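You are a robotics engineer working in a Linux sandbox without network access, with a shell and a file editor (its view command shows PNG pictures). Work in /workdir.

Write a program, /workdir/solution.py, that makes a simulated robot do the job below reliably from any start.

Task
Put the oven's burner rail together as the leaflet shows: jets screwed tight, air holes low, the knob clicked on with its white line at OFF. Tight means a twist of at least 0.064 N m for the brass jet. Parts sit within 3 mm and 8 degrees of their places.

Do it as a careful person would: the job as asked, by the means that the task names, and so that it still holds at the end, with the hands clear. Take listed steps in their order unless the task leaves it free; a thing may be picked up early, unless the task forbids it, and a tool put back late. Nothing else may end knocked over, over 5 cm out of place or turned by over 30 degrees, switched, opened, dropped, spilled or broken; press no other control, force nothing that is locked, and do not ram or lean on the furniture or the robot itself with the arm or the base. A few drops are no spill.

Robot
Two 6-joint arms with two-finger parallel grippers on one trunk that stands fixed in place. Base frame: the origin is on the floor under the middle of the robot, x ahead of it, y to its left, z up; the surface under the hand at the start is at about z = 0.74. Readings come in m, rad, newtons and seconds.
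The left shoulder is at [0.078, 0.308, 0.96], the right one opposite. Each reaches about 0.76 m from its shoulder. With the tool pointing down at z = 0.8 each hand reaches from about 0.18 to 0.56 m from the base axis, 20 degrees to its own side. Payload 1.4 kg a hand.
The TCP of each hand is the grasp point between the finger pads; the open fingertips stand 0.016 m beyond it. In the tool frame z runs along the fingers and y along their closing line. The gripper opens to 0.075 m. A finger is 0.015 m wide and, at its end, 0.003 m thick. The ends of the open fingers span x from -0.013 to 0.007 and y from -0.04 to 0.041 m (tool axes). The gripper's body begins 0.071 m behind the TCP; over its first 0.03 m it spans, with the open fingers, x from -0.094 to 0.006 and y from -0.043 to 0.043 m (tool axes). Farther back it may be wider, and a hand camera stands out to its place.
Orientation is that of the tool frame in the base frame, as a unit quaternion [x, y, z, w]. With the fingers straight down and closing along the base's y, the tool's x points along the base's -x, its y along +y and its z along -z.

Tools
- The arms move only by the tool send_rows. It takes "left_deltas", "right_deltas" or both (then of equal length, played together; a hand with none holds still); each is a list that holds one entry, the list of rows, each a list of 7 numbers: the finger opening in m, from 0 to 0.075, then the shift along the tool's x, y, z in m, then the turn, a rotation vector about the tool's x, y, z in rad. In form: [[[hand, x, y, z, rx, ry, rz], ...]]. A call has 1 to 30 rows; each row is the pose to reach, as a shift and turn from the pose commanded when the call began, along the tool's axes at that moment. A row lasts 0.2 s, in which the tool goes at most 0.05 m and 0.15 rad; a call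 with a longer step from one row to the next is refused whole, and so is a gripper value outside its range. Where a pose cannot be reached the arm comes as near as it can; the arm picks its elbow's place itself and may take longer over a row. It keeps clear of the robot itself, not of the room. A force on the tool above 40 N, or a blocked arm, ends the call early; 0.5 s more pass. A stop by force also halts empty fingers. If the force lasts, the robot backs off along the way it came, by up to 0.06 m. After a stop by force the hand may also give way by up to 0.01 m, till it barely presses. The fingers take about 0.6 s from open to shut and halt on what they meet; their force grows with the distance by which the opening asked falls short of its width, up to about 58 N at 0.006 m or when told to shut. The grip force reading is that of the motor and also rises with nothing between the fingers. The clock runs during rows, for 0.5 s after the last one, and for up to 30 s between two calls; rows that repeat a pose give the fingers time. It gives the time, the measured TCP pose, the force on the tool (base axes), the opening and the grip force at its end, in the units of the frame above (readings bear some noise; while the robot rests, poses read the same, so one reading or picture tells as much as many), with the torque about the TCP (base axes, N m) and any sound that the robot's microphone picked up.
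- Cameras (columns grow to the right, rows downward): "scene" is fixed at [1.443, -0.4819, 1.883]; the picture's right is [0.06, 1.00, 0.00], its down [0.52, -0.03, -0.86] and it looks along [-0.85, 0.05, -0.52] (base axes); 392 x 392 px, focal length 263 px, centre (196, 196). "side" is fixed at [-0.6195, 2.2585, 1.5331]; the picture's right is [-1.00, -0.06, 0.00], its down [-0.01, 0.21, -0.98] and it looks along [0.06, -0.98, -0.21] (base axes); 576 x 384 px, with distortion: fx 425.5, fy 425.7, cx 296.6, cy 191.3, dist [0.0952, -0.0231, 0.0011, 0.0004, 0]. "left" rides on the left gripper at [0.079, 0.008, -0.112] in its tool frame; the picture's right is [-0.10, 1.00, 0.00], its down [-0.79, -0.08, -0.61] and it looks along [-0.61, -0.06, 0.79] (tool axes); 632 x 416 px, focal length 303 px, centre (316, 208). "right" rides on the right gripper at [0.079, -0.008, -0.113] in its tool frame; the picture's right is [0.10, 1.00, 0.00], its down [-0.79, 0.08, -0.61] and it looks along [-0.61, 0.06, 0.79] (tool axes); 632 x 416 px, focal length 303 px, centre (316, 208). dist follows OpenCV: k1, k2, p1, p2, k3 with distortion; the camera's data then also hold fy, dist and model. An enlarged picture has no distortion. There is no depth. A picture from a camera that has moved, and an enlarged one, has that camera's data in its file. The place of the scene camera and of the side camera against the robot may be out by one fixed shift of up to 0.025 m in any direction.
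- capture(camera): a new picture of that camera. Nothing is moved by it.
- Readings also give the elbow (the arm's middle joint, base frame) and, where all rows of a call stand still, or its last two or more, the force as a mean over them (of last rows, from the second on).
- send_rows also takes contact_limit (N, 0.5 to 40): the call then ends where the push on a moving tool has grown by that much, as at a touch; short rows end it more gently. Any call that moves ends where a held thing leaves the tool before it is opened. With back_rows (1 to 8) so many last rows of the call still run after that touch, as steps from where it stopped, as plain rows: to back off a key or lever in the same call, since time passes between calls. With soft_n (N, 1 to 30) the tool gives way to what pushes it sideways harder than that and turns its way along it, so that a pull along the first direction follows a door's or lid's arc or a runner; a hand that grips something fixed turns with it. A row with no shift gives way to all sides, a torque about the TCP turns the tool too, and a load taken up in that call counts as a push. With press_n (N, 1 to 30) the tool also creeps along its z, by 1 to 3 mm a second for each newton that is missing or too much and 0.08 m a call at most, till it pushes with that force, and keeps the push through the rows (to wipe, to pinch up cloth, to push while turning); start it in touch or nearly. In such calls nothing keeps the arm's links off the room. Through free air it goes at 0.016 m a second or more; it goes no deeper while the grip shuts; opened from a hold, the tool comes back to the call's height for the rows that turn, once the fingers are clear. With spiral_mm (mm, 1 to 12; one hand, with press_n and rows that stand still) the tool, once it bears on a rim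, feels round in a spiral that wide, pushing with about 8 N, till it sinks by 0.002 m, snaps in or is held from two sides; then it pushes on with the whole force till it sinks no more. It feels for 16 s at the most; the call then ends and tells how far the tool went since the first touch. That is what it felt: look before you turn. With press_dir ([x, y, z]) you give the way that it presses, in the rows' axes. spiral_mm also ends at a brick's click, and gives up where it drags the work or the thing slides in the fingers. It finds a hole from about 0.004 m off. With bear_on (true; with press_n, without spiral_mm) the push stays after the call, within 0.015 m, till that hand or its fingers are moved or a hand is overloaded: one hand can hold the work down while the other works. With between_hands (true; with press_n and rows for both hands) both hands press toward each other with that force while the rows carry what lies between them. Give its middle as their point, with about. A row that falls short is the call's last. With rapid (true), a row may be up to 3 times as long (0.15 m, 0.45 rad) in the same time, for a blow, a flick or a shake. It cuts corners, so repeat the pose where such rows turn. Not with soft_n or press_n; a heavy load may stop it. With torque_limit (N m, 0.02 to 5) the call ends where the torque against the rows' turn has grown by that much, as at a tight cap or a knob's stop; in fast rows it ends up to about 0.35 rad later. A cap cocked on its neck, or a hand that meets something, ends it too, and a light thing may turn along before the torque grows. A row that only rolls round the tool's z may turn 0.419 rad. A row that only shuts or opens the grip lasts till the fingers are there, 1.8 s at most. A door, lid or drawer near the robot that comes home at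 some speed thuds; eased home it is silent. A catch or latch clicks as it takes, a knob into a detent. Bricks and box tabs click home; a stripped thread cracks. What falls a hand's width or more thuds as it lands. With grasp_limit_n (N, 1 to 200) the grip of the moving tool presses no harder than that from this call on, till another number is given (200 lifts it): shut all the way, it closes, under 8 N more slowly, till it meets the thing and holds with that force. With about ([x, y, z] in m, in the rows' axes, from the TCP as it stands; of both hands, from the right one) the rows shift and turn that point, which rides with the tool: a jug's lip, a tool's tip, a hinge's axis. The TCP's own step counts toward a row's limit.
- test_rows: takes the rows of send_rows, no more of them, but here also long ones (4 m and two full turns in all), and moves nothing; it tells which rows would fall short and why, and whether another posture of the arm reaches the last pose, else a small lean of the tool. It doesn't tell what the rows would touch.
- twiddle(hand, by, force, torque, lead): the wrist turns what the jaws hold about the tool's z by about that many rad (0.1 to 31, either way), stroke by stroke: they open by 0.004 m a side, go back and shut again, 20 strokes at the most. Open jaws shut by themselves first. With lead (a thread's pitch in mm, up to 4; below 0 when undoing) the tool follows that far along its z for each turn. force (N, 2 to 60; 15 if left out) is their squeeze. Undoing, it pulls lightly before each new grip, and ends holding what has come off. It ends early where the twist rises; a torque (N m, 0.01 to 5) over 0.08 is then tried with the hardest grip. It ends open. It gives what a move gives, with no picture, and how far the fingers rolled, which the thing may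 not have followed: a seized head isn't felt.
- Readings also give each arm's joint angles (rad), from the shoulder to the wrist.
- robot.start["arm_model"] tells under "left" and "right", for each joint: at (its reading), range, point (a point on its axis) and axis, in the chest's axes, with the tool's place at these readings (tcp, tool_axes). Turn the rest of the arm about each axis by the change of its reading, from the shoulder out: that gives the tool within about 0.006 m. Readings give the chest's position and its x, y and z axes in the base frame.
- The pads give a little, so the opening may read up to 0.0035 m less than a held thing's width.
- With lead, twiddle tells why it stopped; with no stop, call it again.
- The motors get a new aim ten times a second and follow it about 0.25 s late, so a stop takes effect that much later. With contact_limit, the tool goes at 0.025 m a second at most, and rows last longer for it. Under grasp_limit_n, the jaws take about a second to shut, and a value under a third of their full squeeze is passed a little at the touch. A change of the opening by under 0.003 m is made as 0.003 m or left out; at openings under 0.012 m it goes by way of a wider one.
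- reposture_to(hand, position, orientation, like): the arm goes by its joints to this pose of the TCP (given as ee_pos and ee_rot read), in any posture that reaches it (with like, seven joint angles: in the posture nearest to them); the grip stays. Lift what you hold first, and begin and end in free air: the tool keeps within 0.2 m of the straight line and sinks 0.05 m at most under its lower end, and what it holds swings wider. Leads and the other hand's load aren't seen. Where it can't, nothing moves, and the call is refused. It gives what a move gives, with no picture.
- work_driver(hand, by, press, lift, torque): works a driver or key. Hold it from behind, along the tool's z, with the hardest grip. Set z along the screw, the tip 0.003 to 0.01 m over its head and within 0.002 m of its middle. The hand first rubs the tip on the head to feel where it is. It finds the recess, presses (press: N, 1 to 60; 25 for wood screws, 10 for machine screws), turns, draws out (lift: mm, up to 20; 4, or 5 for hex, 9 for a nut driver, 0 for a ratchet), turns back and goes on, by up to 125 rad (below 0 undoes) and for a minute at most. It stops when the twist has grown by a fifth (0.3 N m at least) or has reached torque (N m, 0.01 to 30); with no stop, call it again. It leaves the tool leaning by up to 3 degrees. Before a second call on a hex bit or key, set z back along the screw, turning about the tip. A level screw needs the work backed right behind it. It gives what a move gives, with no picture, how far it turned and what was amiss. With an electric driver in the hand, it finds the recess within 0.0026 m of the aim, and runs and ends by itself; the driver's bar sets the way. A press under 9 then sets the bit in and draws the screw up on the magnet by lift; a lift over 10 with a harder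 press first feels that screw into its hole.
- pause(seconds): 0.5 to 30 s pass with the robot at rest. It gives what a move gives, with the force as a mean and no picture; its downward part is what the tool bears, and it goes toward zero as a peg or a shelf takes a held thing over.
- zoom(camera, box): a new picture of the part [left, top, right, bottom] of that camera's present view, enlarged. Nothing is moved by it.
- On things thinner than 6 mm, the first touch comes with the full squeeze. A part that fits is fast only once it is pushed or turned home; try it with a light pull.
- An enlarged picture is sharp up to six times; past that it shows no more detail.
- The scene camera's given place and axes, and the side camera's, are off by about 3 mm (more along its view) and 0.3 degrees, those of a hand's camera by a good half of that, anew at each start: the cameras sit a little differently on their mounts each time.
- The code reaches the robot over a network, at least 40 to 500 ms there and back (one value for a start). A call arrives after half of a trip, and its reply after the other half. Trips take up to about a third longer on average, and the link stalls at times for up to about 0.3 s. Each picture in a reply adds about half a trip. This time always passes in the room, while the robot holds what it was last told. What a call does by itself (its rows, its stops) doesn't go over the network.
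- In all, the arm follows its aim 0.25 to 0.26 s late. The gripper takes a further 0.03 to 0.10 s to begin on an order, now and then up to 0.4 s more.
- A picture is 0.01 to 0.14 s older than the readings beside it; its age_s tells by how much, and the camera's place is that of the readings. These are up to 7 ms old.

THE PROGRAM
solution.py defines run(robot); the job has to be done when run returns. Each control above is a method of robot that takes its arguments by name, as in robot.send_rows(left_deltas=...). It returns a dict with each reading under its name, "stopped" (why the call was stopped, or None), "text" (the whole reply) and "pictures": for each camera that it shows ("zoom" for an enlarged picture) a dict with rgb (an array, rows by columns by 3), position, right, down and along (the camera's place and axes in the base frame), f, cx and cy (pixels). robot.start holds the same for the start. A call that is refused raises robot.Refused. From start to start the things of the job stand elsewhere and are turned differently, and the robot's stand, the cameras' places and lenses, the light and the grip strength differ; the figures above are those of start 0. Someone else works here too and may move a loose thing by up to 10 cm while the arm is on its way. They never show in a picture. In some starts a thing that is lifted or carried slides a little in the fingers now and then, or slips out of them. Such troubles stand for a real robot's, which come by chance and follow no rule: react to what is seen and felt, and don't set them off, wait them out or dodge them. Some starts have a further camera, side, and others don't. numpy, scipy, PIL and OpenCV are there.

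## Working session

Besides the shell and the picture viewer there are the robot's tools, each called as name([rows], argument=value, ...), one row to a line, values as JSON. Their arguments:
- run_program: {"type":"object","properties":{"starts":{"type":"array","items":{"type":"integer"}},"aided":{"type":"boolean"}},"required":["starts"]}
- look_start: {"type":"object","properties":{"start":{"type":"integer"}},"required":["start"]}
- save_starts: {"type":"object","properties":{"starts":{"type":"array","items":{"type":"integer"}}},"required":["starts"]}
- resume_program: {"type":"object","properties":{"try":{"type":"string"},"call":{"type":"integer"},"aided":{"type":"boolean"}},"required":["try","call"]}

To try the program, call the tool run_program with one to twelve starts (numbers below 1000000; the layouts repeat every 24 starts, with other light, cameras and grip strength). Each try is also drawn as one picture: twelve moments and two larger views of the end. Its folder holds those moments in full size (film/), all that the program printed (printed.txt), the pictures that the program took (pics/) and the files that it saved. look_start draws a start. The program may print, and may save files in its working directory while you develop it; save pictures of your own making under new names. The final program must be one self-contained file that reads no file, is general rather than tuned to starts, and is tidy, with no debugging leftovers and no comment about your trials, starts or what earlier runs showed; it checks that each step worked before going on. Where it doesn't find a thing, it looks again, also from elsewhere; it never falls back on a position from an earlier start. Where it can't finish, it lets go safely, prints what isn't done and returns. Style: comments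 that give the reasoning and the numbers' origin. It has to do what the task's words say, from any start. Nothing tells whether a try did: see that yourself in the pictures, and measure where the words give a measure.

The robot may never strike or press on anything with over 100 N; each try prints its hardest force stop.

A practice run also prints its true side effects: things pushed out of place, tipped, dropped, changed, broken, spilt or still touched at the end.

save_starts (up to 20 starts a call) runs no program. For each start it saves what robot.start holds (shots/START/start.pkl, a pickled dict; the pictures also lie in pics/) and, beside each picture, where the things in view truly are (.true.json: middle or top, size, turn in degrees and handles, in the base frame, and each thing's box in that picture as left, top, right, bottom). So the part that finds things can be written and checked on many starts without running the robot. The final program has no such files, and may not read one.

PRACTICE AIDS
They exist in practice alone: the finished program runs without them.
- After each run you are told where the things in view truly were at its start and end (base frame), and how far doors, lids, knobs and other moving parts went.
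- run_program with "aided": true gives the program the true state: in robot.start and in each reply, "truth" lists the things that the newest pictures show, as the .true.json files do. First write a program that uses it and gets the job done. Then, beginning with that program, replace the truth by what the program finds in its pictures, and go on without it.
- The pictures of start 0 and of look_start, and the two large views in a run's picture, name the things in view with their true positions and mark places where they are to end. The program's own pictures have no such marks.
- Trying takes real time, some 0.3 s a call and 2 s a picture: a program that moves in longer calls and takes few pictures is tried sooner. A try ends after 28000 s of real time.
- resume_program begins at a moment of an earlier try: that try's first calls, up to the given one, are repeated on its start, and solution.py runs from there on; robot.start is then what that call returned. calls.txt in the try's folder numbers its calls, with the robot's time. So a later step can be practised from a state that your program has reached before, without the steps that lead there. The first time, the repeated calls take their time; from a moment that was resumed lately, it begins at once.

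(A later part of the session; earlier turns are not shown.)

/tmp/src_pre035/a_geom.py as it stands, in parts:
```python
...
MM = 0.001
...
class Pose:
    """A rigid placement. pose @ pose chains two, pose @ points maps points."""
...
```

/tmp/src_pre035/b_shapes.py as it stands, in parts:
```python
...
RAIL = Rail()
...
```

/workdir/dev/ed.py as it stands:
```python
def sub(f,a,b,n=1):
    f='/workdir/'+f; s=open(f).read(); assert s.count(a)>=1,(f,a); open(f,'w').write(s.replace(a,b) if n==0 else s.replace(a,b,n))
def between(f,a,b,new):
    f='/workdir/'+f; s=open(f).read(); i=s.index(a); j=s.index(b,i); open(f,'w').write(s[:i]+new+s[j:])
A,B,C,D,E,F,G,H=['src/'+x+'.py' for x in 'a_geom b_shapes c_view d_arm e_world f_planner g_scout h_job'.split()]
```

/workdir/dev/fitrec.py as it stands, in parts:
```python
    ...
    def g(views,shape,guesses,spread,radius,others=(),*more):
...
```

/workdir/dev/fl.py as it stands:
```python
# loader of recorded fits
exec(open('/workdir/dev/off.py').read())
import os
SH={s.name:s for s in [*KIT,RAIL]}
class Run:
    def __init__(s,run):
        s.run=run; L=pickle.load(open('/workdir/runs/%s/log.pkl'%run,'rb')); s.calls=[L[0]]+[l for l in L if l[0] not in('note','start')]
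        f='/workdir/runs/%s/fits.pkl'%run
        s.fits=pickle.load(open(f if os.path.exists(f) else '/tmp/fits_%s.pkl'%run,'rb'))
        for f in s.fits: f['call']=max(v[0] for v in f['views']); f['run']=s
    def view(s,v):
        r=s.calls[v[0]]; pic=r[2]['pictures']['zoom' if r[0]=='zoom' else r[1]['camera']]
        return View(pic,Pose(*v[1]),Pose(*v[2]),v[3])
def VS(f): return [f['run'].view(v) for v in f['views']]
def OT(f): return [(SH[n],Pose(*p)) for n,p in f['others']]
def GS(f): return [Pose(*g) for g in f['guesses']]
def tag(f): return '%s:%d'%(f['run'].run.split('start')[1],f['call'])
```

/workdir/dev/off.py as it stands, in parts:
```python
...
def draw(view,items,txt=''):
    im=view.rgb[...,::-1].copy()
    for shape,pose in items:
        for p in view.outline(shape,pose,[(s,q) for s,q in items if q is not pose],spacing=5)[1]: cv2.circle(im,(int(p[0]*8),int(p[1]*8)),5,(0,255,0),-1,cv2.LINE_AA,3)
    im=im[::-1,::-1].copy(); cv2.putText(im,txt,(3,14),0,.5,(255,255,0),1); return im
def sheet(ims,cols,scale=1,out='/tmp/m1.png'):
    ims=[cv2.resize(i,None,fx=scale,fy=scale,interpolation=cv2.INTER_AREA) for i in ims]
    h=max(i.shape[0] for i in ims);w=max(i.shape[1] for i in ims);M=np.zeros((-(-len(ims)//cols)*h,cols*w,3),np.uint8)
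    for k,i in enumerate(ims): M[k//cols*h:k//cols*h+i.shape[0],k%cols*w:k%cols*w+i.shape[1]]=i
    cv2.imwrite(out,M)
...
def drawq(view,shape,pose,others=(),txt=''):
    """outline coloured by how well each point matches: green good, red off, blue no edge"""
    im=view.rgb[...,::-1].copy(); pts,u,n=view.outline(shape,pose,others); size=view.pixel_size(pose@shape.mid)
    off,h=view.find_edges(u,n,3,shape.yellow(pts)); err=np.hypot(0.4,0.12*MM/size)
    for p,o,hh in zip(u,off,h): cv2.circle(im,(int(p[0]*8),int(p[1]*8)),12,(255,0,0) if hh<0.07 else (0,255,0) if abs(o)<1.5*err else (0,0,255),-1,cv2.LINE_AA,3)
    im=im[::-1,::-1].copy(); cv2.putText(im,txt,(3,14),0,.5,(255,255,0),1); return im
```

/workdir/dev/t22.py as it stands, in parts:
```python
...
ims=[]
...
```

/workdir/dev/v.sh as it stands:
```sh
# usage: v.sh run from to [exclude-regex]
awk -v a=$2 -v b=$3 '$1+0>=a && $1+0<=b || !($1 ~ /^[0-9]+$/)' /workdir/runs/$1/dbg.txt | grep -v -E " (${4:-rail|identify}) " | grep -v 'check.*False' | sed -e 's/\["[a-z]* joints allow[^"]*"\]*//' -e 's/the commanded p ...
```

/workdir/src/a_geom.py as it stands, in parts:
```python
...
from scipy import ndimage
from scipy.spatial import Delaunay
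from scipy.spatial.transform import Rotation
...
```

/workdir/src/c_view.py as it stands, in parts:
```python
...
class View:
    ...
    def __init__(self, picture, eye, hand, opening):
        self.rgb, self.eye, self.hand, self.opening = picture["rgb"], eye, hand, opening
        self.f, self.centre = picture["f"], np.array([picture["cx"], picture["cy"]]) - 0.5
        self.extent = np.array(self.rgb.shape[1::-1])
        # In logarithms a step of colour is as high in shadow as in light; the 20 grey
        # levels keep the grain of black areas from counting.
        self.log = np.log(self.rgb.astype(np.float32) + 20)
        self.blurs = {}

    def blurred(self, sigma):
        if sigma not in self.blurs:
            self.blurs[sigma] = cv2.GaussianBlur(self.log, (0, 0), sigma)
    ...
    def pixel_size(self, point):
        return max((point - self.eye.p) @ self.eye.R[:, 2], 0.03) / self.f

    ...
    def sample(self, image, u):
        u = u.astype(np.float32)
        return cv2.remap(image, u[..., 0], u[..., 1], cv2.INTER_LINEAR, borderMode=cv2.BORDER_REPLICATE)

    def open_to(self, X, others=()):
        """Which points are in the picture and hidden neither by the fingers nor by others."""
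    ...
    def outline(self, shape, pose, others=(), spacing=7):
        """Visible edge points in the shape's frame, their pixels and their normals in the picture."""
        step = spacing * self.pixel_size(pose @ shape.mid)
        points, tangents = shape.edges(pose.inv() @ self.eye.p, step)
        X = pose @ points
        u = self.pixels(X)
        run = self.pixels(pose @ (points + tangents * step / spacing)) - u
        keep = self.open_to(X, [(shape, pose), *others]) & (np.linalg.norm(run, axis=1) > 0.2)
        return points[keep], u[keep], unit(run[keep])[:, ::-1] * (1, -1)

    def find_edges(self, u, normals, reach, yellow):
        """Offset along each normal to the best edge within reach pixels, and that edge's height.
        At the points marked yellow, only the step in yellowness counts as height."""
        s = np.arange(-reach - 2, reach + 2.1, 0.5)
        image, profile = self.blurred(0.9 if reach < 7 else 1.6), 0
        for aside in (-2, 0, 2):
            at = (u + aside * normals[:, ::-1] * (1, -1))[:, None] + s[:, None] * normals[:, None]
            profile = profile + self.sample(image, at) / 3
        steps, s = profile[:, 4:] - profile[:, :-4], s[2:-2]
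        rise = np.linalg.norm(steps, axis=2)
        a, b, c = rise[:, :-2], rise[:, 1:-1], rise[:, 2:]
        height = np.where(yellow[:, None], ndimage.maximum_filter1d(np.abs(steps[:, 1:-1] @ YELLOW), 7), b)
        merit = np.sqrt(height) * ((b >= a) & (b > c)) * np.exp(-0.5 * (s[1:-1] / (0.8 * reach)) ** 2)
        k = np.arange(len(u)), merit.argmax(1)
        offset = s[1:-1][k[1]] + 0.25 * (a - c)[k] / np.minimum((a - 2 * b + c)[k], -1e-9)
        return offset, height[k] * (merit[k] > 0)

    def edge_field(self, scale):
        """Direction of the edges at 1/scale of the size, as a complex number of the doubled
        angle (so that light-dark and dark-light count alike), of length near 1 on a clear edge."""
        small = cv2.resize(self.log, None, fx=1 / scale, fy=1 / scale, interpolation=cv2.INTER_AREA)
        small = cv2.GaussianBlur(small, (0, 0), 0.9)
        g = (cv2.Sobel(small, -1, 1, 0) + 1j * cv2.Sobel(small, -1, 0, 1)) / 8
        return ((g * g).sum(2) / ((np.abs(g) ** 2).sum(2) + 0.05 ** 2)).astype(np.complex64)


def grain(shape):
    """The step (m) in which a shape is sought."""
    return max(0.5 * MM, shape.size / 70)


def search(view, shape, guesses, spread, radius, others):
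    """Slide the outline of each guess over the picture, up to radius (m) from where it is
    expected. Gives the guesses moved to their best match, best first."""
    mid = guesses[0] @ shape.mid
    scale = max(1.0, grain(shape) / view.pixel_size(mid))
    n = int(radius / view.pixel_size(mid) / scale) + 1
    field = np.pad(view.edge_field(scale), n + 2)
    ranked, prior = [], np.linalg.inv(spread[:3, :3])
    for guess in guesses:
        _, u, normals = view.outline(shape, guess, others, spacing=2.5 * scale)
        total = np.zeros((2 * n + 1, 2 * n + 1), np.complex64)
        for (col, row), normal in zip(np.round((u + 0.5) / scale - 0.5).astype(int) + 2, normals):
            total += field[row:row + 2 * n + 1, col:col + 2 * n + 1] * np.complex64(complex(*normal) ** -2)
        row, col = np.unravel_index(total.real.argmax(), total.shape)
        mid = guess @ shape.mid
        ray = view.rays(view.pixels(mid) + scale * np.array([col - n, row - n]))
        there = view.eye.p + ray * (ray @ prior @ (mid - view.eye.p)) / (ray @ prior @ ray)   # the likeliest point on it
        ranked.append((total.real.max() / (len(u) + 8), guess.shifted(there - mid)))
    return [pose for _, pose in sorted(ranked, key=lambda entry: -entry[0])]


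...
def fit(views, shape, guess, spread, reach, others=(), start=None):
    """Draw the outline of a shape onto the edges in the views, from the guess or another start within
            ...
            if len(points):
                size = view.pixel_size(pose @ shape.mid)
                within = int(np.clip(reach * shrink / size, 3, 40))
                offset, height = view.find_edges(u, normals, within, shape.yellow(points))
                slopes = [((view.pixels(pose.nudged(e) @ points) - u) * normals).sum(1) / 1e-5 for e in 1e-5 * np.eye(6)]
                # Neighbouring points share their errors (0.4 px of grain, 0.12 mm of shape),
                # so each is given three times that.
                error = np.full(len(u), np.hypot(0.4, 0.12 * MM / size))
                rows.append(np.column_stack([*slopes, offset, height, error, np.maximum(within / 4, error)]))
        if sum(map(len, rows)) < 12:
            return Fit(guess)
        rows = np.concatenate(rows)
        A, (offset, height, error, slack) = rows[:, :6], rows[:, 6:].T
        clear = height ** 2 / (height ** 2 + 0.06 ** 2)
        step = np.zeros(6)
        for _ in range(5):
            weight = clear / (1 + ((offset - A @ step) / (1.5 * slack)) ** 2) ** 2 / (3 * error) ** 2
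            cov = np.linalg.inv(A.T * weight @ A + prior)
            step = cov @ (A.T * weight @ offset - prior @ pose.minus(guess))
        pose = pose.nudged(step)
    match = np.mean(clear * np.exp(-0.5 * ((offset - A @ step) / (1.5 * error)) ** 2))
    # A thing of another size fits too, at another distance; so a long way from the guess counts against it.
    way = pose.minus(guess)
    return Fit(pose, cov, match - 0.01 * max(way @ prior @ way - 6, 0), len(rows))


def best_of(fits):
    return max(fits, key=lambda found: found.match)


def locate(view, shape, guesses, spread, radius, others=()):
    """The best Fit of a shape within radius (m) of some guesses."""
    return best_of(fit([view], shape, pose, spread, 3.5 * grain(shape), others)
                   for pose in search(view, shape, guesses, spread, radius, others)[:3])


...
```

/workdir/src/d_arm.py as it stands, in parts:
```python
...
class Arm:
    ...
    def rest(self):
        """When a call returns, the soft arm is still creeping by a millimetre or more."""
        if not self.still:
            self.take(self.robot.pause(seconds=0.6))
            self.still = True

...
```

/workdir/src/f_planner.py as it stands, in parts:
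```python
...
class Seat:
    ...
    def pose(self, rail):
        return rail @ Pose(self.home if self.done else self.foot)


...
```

```bash
cd /workdir; cp -r src /tmp/src_035; python3 - <<'E'
exec(open('/workdir/dev/ed.py').read())
# known edges
sub(C,'''        self.blurs = {}

''','''        self.blurs = {}
        self.unknown = np.ones(self.rgb.shape[:2], np.float32)   # 0 on edges that are accounted for

''')
sub(C,'''    def find_edges(self,''','''    def pass_over(self, shape, pose):
        """Disregard the edges of a known thing from now on, so that no other outline settles on them."""
        size = self.pixel_size(pose.p)
        points, u, _ = self.outline(shape, pose, spacing=1.5 * MM / size)
        for point, pixel in zip(pose @ points, np.round(u).astype(int)):
            cv2.circle(self.unknown, pixel.tolist(), round(2 * MM / self.pixel_size(point)), 0, -1)
        return self

    def find_edges(self,''')
sub(C,'''        small = cv2.resize(self.log, None, fx=1 / scale, fy=1 / scale, interpolation=cv2.INTER_AREA)
        small = cv2.GaussianBlur(small, (0, 0), 0.9)
''','''        small, unknown = (cv2.resize(x, None, fx=1 / scale, fy=1 / scale, interpolation=cv2.INTER_AREA) for x in (self.log, self.unknown))
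        small = cv2.GaussianBlur(small, (0, 0), 0.9)
''')
sub(C,"return ((g * g).sum(2) / (","return (unknown * (g * g).sum(2) / (")
sub(C,'''                rows.append(np.column_stack([*slopes, offset, height, error, np.maximum(within / 4, error)]))
''','''                table = np.column_stack([*slopes, offset, height, error, np.maximum(within / 4, error)])
                rows.append(table[view.sample(view.unknown, u[None])[0] > 0.5])
''')
E
cat > dev/t25.py <<'E'
exec(open('/workdir/dev/fl.py').read())
R=Run(sys.argv[1]); a,b=int(sys.argv[2]),int(sys.argv[3]); ims=[]
for f in R.fits:
    if a<=f['call']<=b and f['by'] in('discover','identify'):
        V=VS(f)[0]; ot=OT(f); sh=SH[f['shape']]
        V.pass_over(RAIL,ot[0][1])
        r=locate(V,sh,GS(f),f['spread'],f['radius'],ot)
        if max(r.match,f['match'])>0.35:
            print(tag(f),f['by'],sh.name,'%.2f n%d'%(f['match'],f['count']),(Pose(*f['pose'])@sh.mid*1e3).round(),'-> %.2f n%d'%(r.match,r.count),(r.pose@sh.mid*1e3).round())
E
export OMP_NUM_THREADS=1; python3 dev/t25.py 035_start94 500 541 | head -70; W=150 sh dev/v.sh 035_start94 536 541 rail | tail
```

```text
94:505 discover short mixer tube 0.62 n28 [541. 271. 761.] -> 0.36 n26 [504. 271. 755.]
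94:506 identify short mixer tube 0.64 n141 [540. 272. 763.] -> 0.18 n126 [537. 262. 763.]
94:510 discover short mixer tube 0.67 n46 [545. 274. 756.] -> 0.52 n31 [508. 275. 756.]
94:511 identify short mixer tube 0.63 n138 [542. 273. 762.] -> 0.21 n111 [530. 273. 760.]
94:515 discover short mixer tube 0.79 n34 [548. 274. 753.] -> 0.46 n23 [550. 287. 754.]
94:516 identify short mixer tube 0.32 n141 [526. 285. 771.] -> 0.37 n114 [546. 286. 772.]
94:516 identify short mixer tube 0.60 n139 [539. 274. 764.] -> 0.58 n107 [556. 274. 762.]
94:520 discover short mixer tube 0.66 n46 [544. 274. 759.] -> 0.35 n44 [496. 277. 751.]
94:521 identify short mixer tube 0.63 n138 [542. 273. 763.] -> 0.24 n96 [538. 285. 759.]
94:525 discover short mixer tube 0.66 n44 [546. 274. 757.] -> 0.34 n42 [494. 275. 758.]
94:526 identify short mixer tube 0.61 n139 [540. 273. 764.] -> 0.23 n63 [558. 274. 763.]
94:530 discover short mixer tube 0.72 n22 [547. 274. 754.] -> 0.59 n29 [506. 273. 753.]
94:531 identify short mixer tube 0.60 n138 [540. 273. 763.] -> 0.24 n114 [545. 287. 763.]
94:535 discover short mixer tube 0.69 n44 [547. 274. 755.] -> 0.60 n26 [506. 273. 751.]
94:536 identify short mixer tube 0.63 n134 [543. 273. 761.] -> 0.24 n59 [558. 274. 762.]
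94:540 discover short mixer tube 0.73 n30 [507. 273. 746.] -> 0.44 n26 [509. 274. 750.]
94:541 identify short mixer tube 0.70 n141 [506. 274. 763.] -> 0.49 n100 [504. 275. 764.]
536 1347s identify shmitu 0.63 n134 [543.1,273.3,760.8] el1  true[499.0,276.0,763.0] y27 t90
536 1347s vote shmitu 0
536 1347s mishap no hand can get at the short mixer tube
541 1354s identify shmitu 0.70 n141 [505.7,273.5,762.6] el0  true[499.0,276.0,763.0] y27 t90
541 1354s vote shmitu 0
541 1354s plan left shmitu [497.1,291.2,769.6] az116 t-45 w25
```

```bash
cd /workdir; cat > dev/t26.py <<'E'
exec(open('/workdir/dev/fl.py').read())
R=Run('035_start94'); ims=[]
for f in R.fits:
    if f['call'] in(516,541) and f['by'] in('identify',) and f['match']>0.5:
        V=VS(f)[0]; ot=OT(f); sh=SH[f['shape']]
        ims.append(drawq(V,sh,Pose(*f['pose']),ot,'%.2f'%f['match']))
        V.pass_over(RAIL,ot[0][1])
        r=locate(V,sh,GS(f),f['spread'],f['radius'],ot)
        V.rgb=(V.rgb*(0.6+0.4*V.unknown[...,None])+ (1-V.unknown[...,None])*np.array([60,0,60])).astype(np.uint8)
        ims.append(drawq(V,sh,r.pose,ot,'%.2f'%r.match))
sheet(ims,2,0.9)
E
python3 dev/t26.py
```

```text
(no output)
```

View /tmp/m1.png

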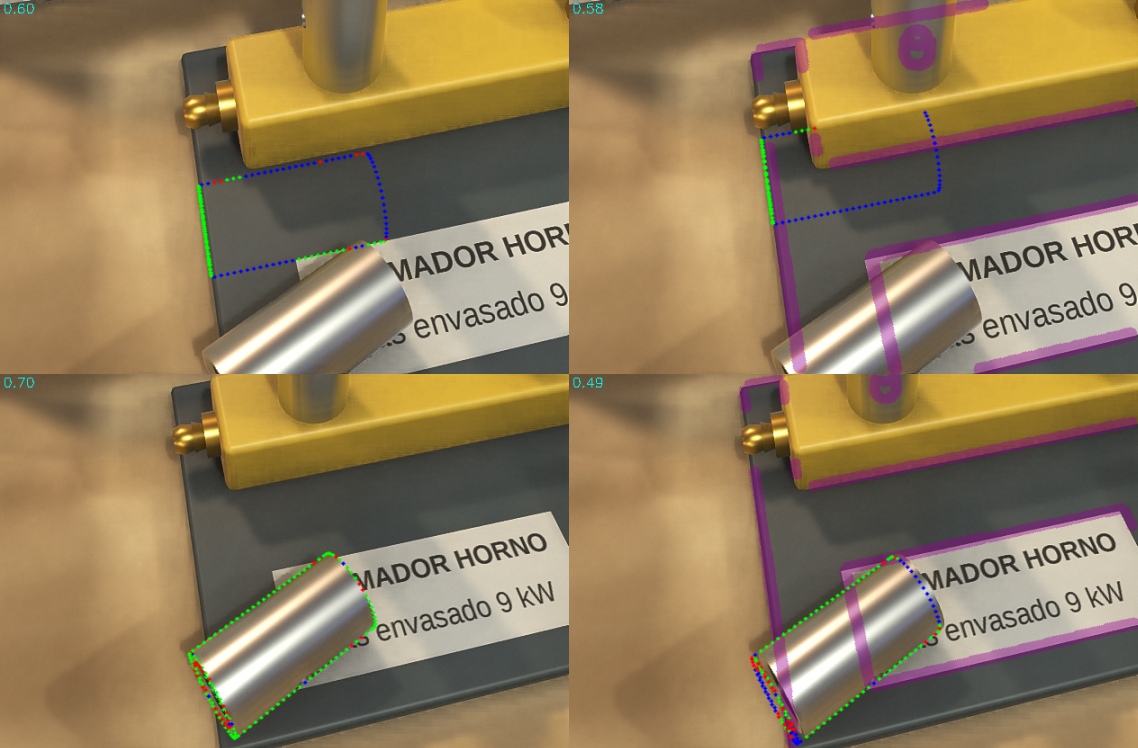

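```bash
cd /workdir; cp /tmp/src_035/c_view.py src/c_view.py; python3 - <<'E'
exec(open('/workdir/dev/ed.py').read())
sub(C,'''        keep = self.open_to(X, [(shape, pose), *others]) & (np.linalg.norm(run, axis=1) > 0.2)
''','''        seen = np.flatnonzero(self.open_to(X, [(shape, pose), *others]) & (np.linalg.norm(run, axis=1) > 0.2))
        # Rings seen edge-on heap their points on one line, which would then outvote all the rest.
        cells = u[seen] // (0.7 * spacing * min(1, 0.4 * shape.radius / step))
        keep = seen[np.unique(cells @ (1, 1j), return_index=True)[1]]
''')
E
cat > dev/t25.py <<'E'
exec(open('/workdir/dev/fl.py').read())
R=Run(sys.argv[1]); a,b=int(sys.argv[2]),int(sys.argv[3]); ims=[]
for f in R.fits:
    if a<=f['call']<=b and f['by'] in('discover','identify'):
        V=VS(f)[0]; ot=OT(f); sh=SH[f['shape']]
        r=locate(V,sh,GS(f),f['spread'],f['radius'],ot)
        if max(r.match,f['match'])>0.35:
            print(tag(f),f['by'],sh.name,'%.2f n%d'%(f['match'],f['count']),(Pose(*f['pose'])@sh.mid*1e3).round(),'-> %.2f n%d'%(r.match,r.count),(r.pose@sh.mid*1e3).round())
E
cat > dev/t27.py <<'E'
# re-run recorded part fits with the present code; statistics of change
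exec(open('/workdir/dev/fl.py').read())
D=collections.defaultdict(list)
for run in sys.argv[1:]:
    R=Run(run)
    for f in R.fits:
        if f['kind']=='locate' and f['shape']!='burner rail' and f['match']>0.3 and all(n in SH for n,_ in f['others']):
            if f['by']=='measure_hold' and f['match']<0.55: continue
            V=VS(f)[0]; sh=SH[f['shape']]
            r=locate(V,sh,GS(f),f['spread'],f['radius'],OT(f))
            d=np.linalg.norm(r.pose@sh.mid-Pose(*f['pose'])@sh.mid)*1e3
            D[f['by']+('Z' if V.f>320 else ''),f['shape'][:9]].append((f['match'],r.match,f['count'],r.count,d,tag(f)))
    del R
for k in sorted(D):
    a=np.array([x[:5] for x in D[k]]); g=a[a[:,0]>0.6]; b=a[a[:,0]<=0.6]
    s='%-14s %-9s'%k
    if len(g): s+=' good n%3d %.2f->%.2f (min %.2f) cnt %3d->%3d d50 %.2f d95 %.1f'%(len(g),*g[:,:2].mean(0),g[:,1].min(),*g[:,2:4].mean(0),*np.percentile(g[:,4],[50,95]))
    if len(b): s+=' | poor n%d %.2f->%.2f max %.2f'%(len(b),*b[:,:2].mean(0),b[:,1].max())
    print(s)
E
export OMP_NUM_THREADS=1; python3 dev/t25.py 035_start94 500 541 | head -30; time python3 dev/t27.py 035_start75 035_start85 035_start92 032_start65
```

```text
94:505 discover short mixer tube 0.62 n28 [541. 271. 761.] -> 0.61 n26 [541. 271. 761.]
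94:506 identify short mixer tube 0.64 n141 [540. 272. 763.] -> 0.50 n93 [540. 271. 763.]
94:510 discover short mixer tube 0.67 n46 [545. 274. 756.] -> 0.53 n32 [545. 274. 757.]
94:511 identify short mixer tube 0.63 n138 [542. 273. 762.] -> 0.45 n88 [543. 273. 761.]
94:515 discover short mixer tube 0.79 n34 [548. 274. 753.] -> 0.65 n18 [548. 274. 753.]
94:516 identify short mixer tube 0.60 n139 [539. 274. 764.] -> 0.43 n90 [540. 273. 763.]
94:520 discover short mixer tube 0.66 n46 [544. 274. 759.] -> 0.58 n25 [507. 274. 748.]
94:521 identify short mixer tube 0.63 n138 [542. 273. 763.] -> 0.48 n92 [542. 273. 763.]
94:525 discover short mixer tube 0.66 n44 [546. 274. 757.] -> 0.62 n24 [506. 275. 749.]
94:526 identify short mixer tube 0.61 n139 [540. 273. 764.] -> 0.45 n94 [540. 273. 764.]
94:530 discover short mixer tube 0.72 n22 [547. 274. 754.] -> 0.71 n21 [548. 274. 754.]
94:531 identify short mixer tube 0.60 n138 [540. 273. 763.] -> 0.43 n94 [540. 273. 763.]
94:535 discover short mixer tube 0.69 n44 [547. 274. 755.] -> 0.64 n21 [548. 274. 752.]
94:536 identify short mixer tube 0.63 n134 [543. 273. 761.] -> 0.47 n93 [543. 273. 761.]
94:540 discover short mixer tube 0.73 n30 [507. 273. 746.] -> 0.66 n23 [507. 274. 746.]
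94:541 identify short mixer tube 0.70 n141 [506. 274. 763.] -> 0.74 n120 [506. 274. 763.]
check          brass jet good n 38 0.70->0.71 (min 0.59) cnt  38-> 30 d50 0.25 d95 0.8 | poor n5 0.57->0.58 max 0.60
check          gas knob  good n 29 0.74->0.77 (min 0.62) cnt  43-> 34 d50 0.40 d95 1.6 | poor n1 0.54->0.60 max 0.60
check          large bur good n 31 0.87->0.89 (min 0.79) cnt  53-> 46 d50 0.11 d95 0.4
check          long mixe good n 18 0.74->0.75 (min 0.62) cnt  60-> 53 d50 0.18 d95 0.4 | poor n5 0.55->0.58 max 0.65
check          short mix good n 10 0.72->0.73 (min 0.62) cnt  55-> 48 d50 0.15 d95 4.3 | poor n3 0.56->0.56 max 0.60
check          small bur good n 25 0.76->0.77 (min 0.64) cnt  53-> 47 d50 0.16 d95 0.4 | poor n1 0.58->0.68 max 0.68
checkZ         brass jet good n 44 0.75->0.75 (min 0.65) cnt 113->100 d50 0.09 d95 0.3
checkZ         gas knob  good n  4 0.85->0.85 (min 0.82) cnt 169->145 d50 0.03 d95 0.1
checkZ         large bur good n  8 0.79->0.79 (min 0.68) cnt 186->172 d50 0.01 d95 0.0
checkZ         long mixe good n 21 0.77->0.78 (min 0.64) cnt 152->139 d50 0.05 d95 0.2 | poor n1 0.58->0.59 max 0.59
checkZ         short mix good n 10 0.77->0.78 (min 0.72) cnt 169->152 d50 0.02 d95 0.1
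checkZ         small bur good n  4 0.75->0.75 (min 0.71) cnt 186->171 d50 0.01 d95 0.0
discover       long mixe good n  2 0.63->0.57 (min 0.56) cnt  31-> 29 d50 54.45 d95 57.6 | poor n13 0.42->0.43 max 0.55
identifyZ      brass jet good n 12 0.71->0.72 (min 0.66) cnt  71-> 62 d50 0.15 d95 0.5 | poor n24 0.38->0.37 max 0.62
identifyZ      gas knob  good n  4 0.82->0.82 (min 0.74) cnt 134->122 d50 0.08 d95 0.3
identifyZ      large bur good n  8 0.91->0.92 (min 0.88) cnt 126->117 d50 0.05 d95 0.1
identifyZ      long mixe good n  9 0.81->0.82 (min 0.77) cnt 143->131 d50 0.04 d95 0.1 | poor n13 0.40->0.37 max 0.59
identifyZ      short mix good n  4 0.83->0.84 (min 0.82) cnt 119->100 d50 0.12 d95 0.2 | poor n8 0.38->0.36 max 0.42
identifyZ      small bur good n  4 0.85->0.86 (min 0.82) cnt 110->104 d50 0.03 d95 0.1 | poor n1 0.38->0.38 max 0.38
measure_holdZ  brass jet good n158 0.72->0.70 (min 0.37) cnt 103-> 93 d50 0.04 d95 0.8 | poor n15 0.58->0.57 max 0.82
measure_holdZ  gas knob  good n 41 0.83->0.82 (min 0.43) cnt 142->118 d50 0.02 d95 0.1 | poor n1 0.57->0.55 max 0.55
measure_holdZ  large bur good n 25 0.69->0.69 (min 0.60) cnt 187->170 d50 0.02 d95 0.3 | poor n4 0.58->0.49 max 0.61
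measure_holdZ  long mixe good n 53 0.76->0.75 (min 0.56) cnt 119->106 d50 0.04 d95 1.2 | poor n13 0.57->0.55 max 0.60
measure_holdZ  short mix good n 18 0.76->0.75 (min 0.57) cnt 147->136 d50 0.03 d95 0.6 | poor n2 0.57->0.57 max 0.57
measure_holdZ  small bur good n 19 0.75->0.75 (min 0.63) cnt 183->167 d50 0.04 d95 0.3
measure_seatZ  long mixe good n  2 0.82->0.82 (min 0.80) cnt  67-> 63 d50 0.01 d95 0.0
standingZ      brass jet good n 64 0.75->0.75 (min 0.58) cnt 187->166 d50 0.04 d95 0.1
standingZ      gas knob  good n  8 0.89->0.89 (min 0.85) cnt 217->199 d50 0.02 d95 0.0
standingZ      large bur good n 16 0.85->0.85 (min 0.71) cnt 230->217 d50 0.02 d95 0.1
standingZ      long mixe good n  8 0.77->0.78 (min 0.75) cnt 196->185 d50 0.02 d95 0.2
standingZ      short mix good n  4 0.76->0.76 (min 0.73) cnt 226->210 d50 0.02 d95 0.0
standingZ      small bur good n  8 0.82->0.82 (min 0.71) cnt 247->232 d50 0.02 d95 0.1
real	0m40.397s
user	0m39.639s
sys	0m0.724s
```

```bash
cd /workdir; cp /tmp/src_035/c_view.py src/c_view.py; python3 - <<'E'
exec(open('/workdir/dev/ed.py').read())
sub(A,'from scipy.spatial import Delaunay','from scipy.spatial import Delaunay, KDTree')
sub(C,'''def grain(shape):''','''def shares(u, spacing):
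    """How much each point of an outline counts. Rings seen edge-on heap their points on one
    line, which would otherwise outvote all the rest."""
    return 3 / np.maximum(KDTree(u).query_ball_point(u, 1.2 * spacing, return_length=True), 3)


def grain(shape):''')
sub(C,'''        for (col, row), normal in zip(np.round((u + 0.5) / scale - 0.5).astype(int) + 2, normals):
            total += field[row:row + 2 * n + 1, col:col + 2 * n + 1] * np.complex64(complex(*normal) ** -2)
''','''        weights = shares(u, 2.5 * scale)
        for (col, row), normal, weight in zip(np.round((u + 0.5) / scale - 0.5).astype(int) + 2, normals, weights):
            total += field[row:row + 2 * n + 1, col:col + 2 * n + 1] * np.complex64(weight * complex(*normal) ** -2)
''')
sub(C,'total.real.max() / (len(u) + 8)','total.real.max() / (weights.sum() + 8)')
sub(C,'''error, np.maximum(within / 4, error)]))''','''error, np.maximum(within / 4, error), shares(u, 7)]))''')
sub(C,'A, (offset, height, error, slack) =','A, (offset, height, error, slack, share) =')
sub(C,'match = np.mean(clear * np.exp(-0.5 * ((offset - A @ step) / (1.5 * error)) ** 2))','match = np.average(clear * np.exp(-0.5 * ((offset - A @ step) / (1.5 * error)) ** 2), weights=share)')
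E
export OMP_NUM_THREADS=1; python3 dev/t25.py 035_start94 500 541 | head -30; time python3 dev/t27.py 035_start75 035_start85 035_start92 032_start65
```

```text
94:505 discover short mixer tube 0.62 n28 [541. 271. 761.] -> 0.60 n28 [541. 271. 761.]
94:506 identify short mixer tube 0.64 n141 [540. 272. 763.] -> 0.48 n141 [540. 272. 763.]
94:510 discover short mixer tube 0.67 n46 [545. 274. 756.] -> 0.50 n46 [545. 274. 756.]
94:511 identify short mixer tube 0.63 n138 [542. 273. 762.] -> 0.46 n138 [542. 273. 762.]
94:515 discover short mixer tube 0.79 n34 [548. 274. 753.] -> 0.65 n18 [548. 274. 753.]
94:516 identify short mixer tube 0.60 n139 [539. 274. 764.] -> 0.42 n139 [539. 274. 764.]
94:520 discover short mixer tube 0.66 n46 [544. 274. 759.] -> 0.52 n35 [499. 272. 746.]
94:521 identify short mixer tube 0.63 n138 [542. 273. 763.] -> 0.47 n138 [542. 273. 763.]
94:525 discover short mixer tube 0.66 n44 [546. 274. 757.] -> 0.49 n44 [546. 274. 757.]
94:526 identify short mixer tube 0.61 n139 [540. 273. 764.] -> 0.43 n139 [540. 273. 764.]
94:530 discover short mixer tube 0.72 n22 [547. 274. 754.] -> 0.70 n22 [547. 274. 754.]
94:531 identify short mixer tube 0.60 n138 [540. 273. 763.] -> 0.43 n138 [540. 273. 763.]
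94:535 discover short mixer tube 0.69 n44 [547. 274. 755.] -> 0.51 n44 [547. 274. 755.]
94:536 identify short mixer tube 0.63 n134 [543. 273. 761.] -> 0.42 n138 [540. 273. 764.]
94:540 discover short mixer tube 0.73 n30 [507. 273. 746.] -> 0.67 n30 [507. 273. 746.]
94:541 identify short mixer tube 0.70 n141 [506. 274. 763.] -> 0.75 n141 [506. 274. 763.]
check          brass jet good n 38 0.70->0.71 (min 0.56) cnt  38-> 38 d50 0.00 d95 0.2 | poor n5 0.57->0.57 max 0.61
check          gas knob  good n 29 0.74->0.76 (min 0.61) cnt  43-> 43 d50 0.00 d95 0.9 | poor n1 0.54->0.59 max 0.59
check          large bur good n 31 0.87->0.88 (min 0.79) cnt  53-> 53 d50 0.00 d95 0.0
check          long mixe good n 18 0.74->0.77 (min 0.59) cnt  60-> 60 d50 0.00 d95 0.0 | poor n5 0.55->0.62 max 0.67
check          short mix good n 10 0.72->0.74 (min 0.68) cnt  55-> 55 d50 0.00 d95 0.0 | poor n3 0.56->0.62 max 0.67
check          small bur good n 25 0.76->0.78 (min 0.63) cnt  53-> 53 d50 0.00 d95 0.0 | poor n1 0.58->0.64 max 0.64
checkZ         brass jet good n 44 0.75->0.75 (min 0.65) cnt 113->113 d50 0.00 d95 0.1
checkZ         gas knob  good n  4 0.85->0.86 (min 0.82) cnt 169->169 d50 0.01 d95 0.0
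checkZ         large bur good n  8 0.79->0.79 (min 0.66) cnt 186->186 d50 0.00 d95 0.0
checkZ         long mixe good n 21 0.77->0.78 (min 0.63) cnt 152->152 d50 0.00 d95 0.0 | poor n1 0.58->0.59 max 0.59
checkZ         short mix good n 10 0.77->0.78 (min 0.72) cnt 169->169 d50 0.00 d95 0.0
checkZ         small bur good n  4 0.75->0.75 (min 0.70) cnt 186->186 d50 0.00 d95 0.0
discover       long mixe good n  2 0.63->0.68 (min 0.58) cnt  31-> 26 d50 29.39 d95 55.8 | poor n13 0.42->0.42 max 0.54
identifyZ      brass jet good n 12 0.71->0.71 (min 0.65) cnt  71-> 71 d50 0.00 d95 0.3 | poor n24 0.38->0.37 max 0.63
identifyZ      gas knob  good n  4 0.82->0.83 (min 0.77) cnt 134->134 d50 0.00 d95 0.1
identifyZ      large bur good n  8 0.91->0.93 (min 0.89) cnt 126->126 d50 0.00 d95 0.0
identifyZ      long mixe good n  9 0.81->0.82 (min 0.77) cnt 143->143 d50 0.00 d95 0.0 | poor n13 0.40->0.37 max 0.66
identifyZ      short mix good n  4 0.83->0.85 (min 0.83) cnt 119->119 d50 0.00 d95 0.0 | poor n8 0.38->0.37 max 0.44
identifyZ      small bur good n  4 0.85->0.87 (min 0.83) cnt 110->110 d50 0.00 d95 0.0 | poor n1 0.38->0.37 max 0.37
measure_holdZ  brass jet good n158 0.72->0.71 (min 0.35) cnt 103->103 d50 0.00 d95 0.4 | poor n15 0.58->0.57 max 0.61
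measure_holdZ  gas knob  good n 41 0.83->0.82 (min 0.48) cnt 142->142 d50 0.00 d95 0.0 | poor n1 0.57->0.55 max 0.55
measure_holdZ  large bur good n 25 0.69->0.68 (min 0.43) cnt 187->187 d50 0.00 d95 0.0 | poor n4 0.58->0.41 max 0.60
measure_holdZ  long mixe good n 53 0.76->0.75 (min 0.61) cnt 119->119 d50 0.00 d95 0.1 | poor n13 0.57->0.56 max 0.60
measure_holdZ  short mix good n 18 0.76->0.73 (min 0.51) cnt 147->147 d50 0.00 d95 0.2 | poor n2 0.57->0.56 max 0.57
measure_holdZ  small bur good n 19 0.75->0.75 (min 0.62) cnt 183->183 d50 0.00 d95 0.0
measure_seatZ  long mixe good n  2 0.82->0.82 (min 0.80) cnt  67-> 67 d50 0.00 d95 0.0
standingZ      brass jet good n 64 0.75->0.75 (min 0.64) cnt 187->187 d50 0.00 d95 0.0
standingZ      gas knob  good n  8 0.89->0.90 (min 0.86) cnt 217->217 d50 0.00 d95 0.0
standingZ      large bur good n 16 0.85->0.86 (min 0.70) cnt 230->230 d50 0.00 d95 0.0
standingZ      long mixe good n  8 0.77->0.78 (min 0.72) cnt 196->196 d50 0.00 d95 0.0
standingZ      short mix good n  4 0.76->0.76 (min 0.72) cnt 226->226 d50 0.00 d95 0.0
standingZ      small bur good n  8 0.82->0.82 (min 0.71) cnt 247->247 d50 0.00 d95 0.0
real	0m39.268s
user	0m38.781s
sys	0m0.472s
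```

```bash
cd /workdir; cat dev/t22.py; cat > dev/t28.py <<'E'
exec(open('/workdir/dev/fl.py').read())
R=Run(sys.argv[1]); a,b=int(sys.argv[2]),int(sys.argv[3]); ims=[]
for f in R.fits:
    if a<=f['call']<=b and f['by'] in('discover',):
        V=VS(f)[0]; ot=OT(f); sh=SH[f['shape']]
        rs=[fit([V],sh,p,f['spread'],3.5*grain(sh),ot) for p in search(V,sh,GS(f),f['spread'],f['radius'],ot)[:8]]
        print(tag(f),(GS(f)[0]@sh.mid*1e3).round(),' '.join('%.2f/%d(%d,%d)'%(r.match,r.count,*(r.pose@sh.mid*1e3)[:2]) for r in rs))
        ims.append(draw(V,[(sh,best_of(rs).pose)],tag(f)))
sheet(ims[:6],3,0.6)
E
export OMP_NUM_THREADS=1; python3 dev/t28.py 035_start94 500 541
```

```text
exec(open('/workdir/dev/fl.py').read())
ims=[]
for run in sys.argv[1:]:
    R=Run(run); by=collections.defaultdict(list)
    for f in R.fits:
        if f['by']=='measure_hold': by[f['call']].append(f)
    same=0
    for call,fs in by.items():
        v=VS(fs[0])[0]; shape=SH[fs[0]['shape']]; taken=v.hand.inv()@GS(fs[0])[0]
        old=max(zip((0,8,8,16,16,26,26),fs),key=lambda x:x[1]['match']-0.005*x[0])[1]; op=v.hand.inv()@Pose(*old['pose'])
        h=Hold(None,Part(shape,Pose()),taken,0,v.opening>0.02); res=[]
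        def DEBUG(k,*a): res.append(a[2].match)
        try: Scout.measure_hold(None,v,h)
        except Mishap: pass
        e=h.pose.minus(op)
        if np.linalg.norm(e[:3])>0.0015 or np.linalg.norm(np.cross(e[3:],op.R[:,2]) if shape.round else e[3:])>2*DEG:
            print(tag(old),shape.name,'%.2f -> %.2f'%(old['match'],res[0]),e[:3]*1e3,np.degrees(e[3:])); ims.append(draw(v,[(shape,v.hand@h.pose)],tag(old)))
        else: same+=1
    print(run,'same',same)
if ims: sheet(ims[:16],4,0.5,'/tmp/m%s.png'%os.environ.get('O','1'))
94:505 [521. 266. 765.] 0.60/28(540,271) 0.51/44(494,269) 0.40/32(504,270) 0.38/26(509,269) 0.35/20(545,270) 0.34/28(514,270) 0.36/42(555,309) 0.35/36(524,268)
94:510 [540. 272. 765.] 0.49/30(546,273) 0.50/46(545,273) 0.43/36(505,274) 0.62/45(506,275) 0.57/35(539,286) 0.00/0(564,271) 0.22/44(517,287) 0.31/40(568,297)
94:515 [542. 273. 765.] 0.65/18(547,274) 0.62/35(547,274) 0.41/36(504,274) 0.55/36(539,286) 0.55/48(506,275) 0.40/24(594,312) 0.31/37(573,297) 0.34/39(514,286)
94:520 [539. 274. 765.] 0.44/32(545,273) 0.52/35(499,271) 0.40/37(501,272) 0.37/48(504,275) 0.00/0(564,271) 0.51/37(543,286) 0.33/40(571,297) 0.25/47(513,285)
94:525 [542. 273. 765.] 0.47/29(545,273) 0.49/44(545,273) 0.42/36(505,274) 0.53/48(505,275) 0.33/24(596,311) 0.53/36(539,286) 0.37/40(571,297) 0.00/0(604,265)
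94:530 [540. 273. 765.] 0.70/22(547,273) 0.30/30(496,276) 0.48/48(502,276) 0.36/49(505,276) 0.57/36(539,286) 0.32/23(594,312) 0.23/39(516,287) 0.29/38(571,297)
94:535 [540. 273. 765.] 0.47/30(547,273) 0.51/44(546,273) 0.38/36(508,274) 0.55/48(505,275) 0.56/36(539,286) 0.35/24(593,311) 0.28/38(571,297) 0.37/42(514,286)
94:540 [543. 273. 765.] 0.66/21(546,273) 0.67/30(506,273) 0.49/44(546,273) 0.56/46(505,275) 0.54/36(538,286) 0.31/18(548,272) 0.32/37(571,297) 0.29/36(515,286)
```

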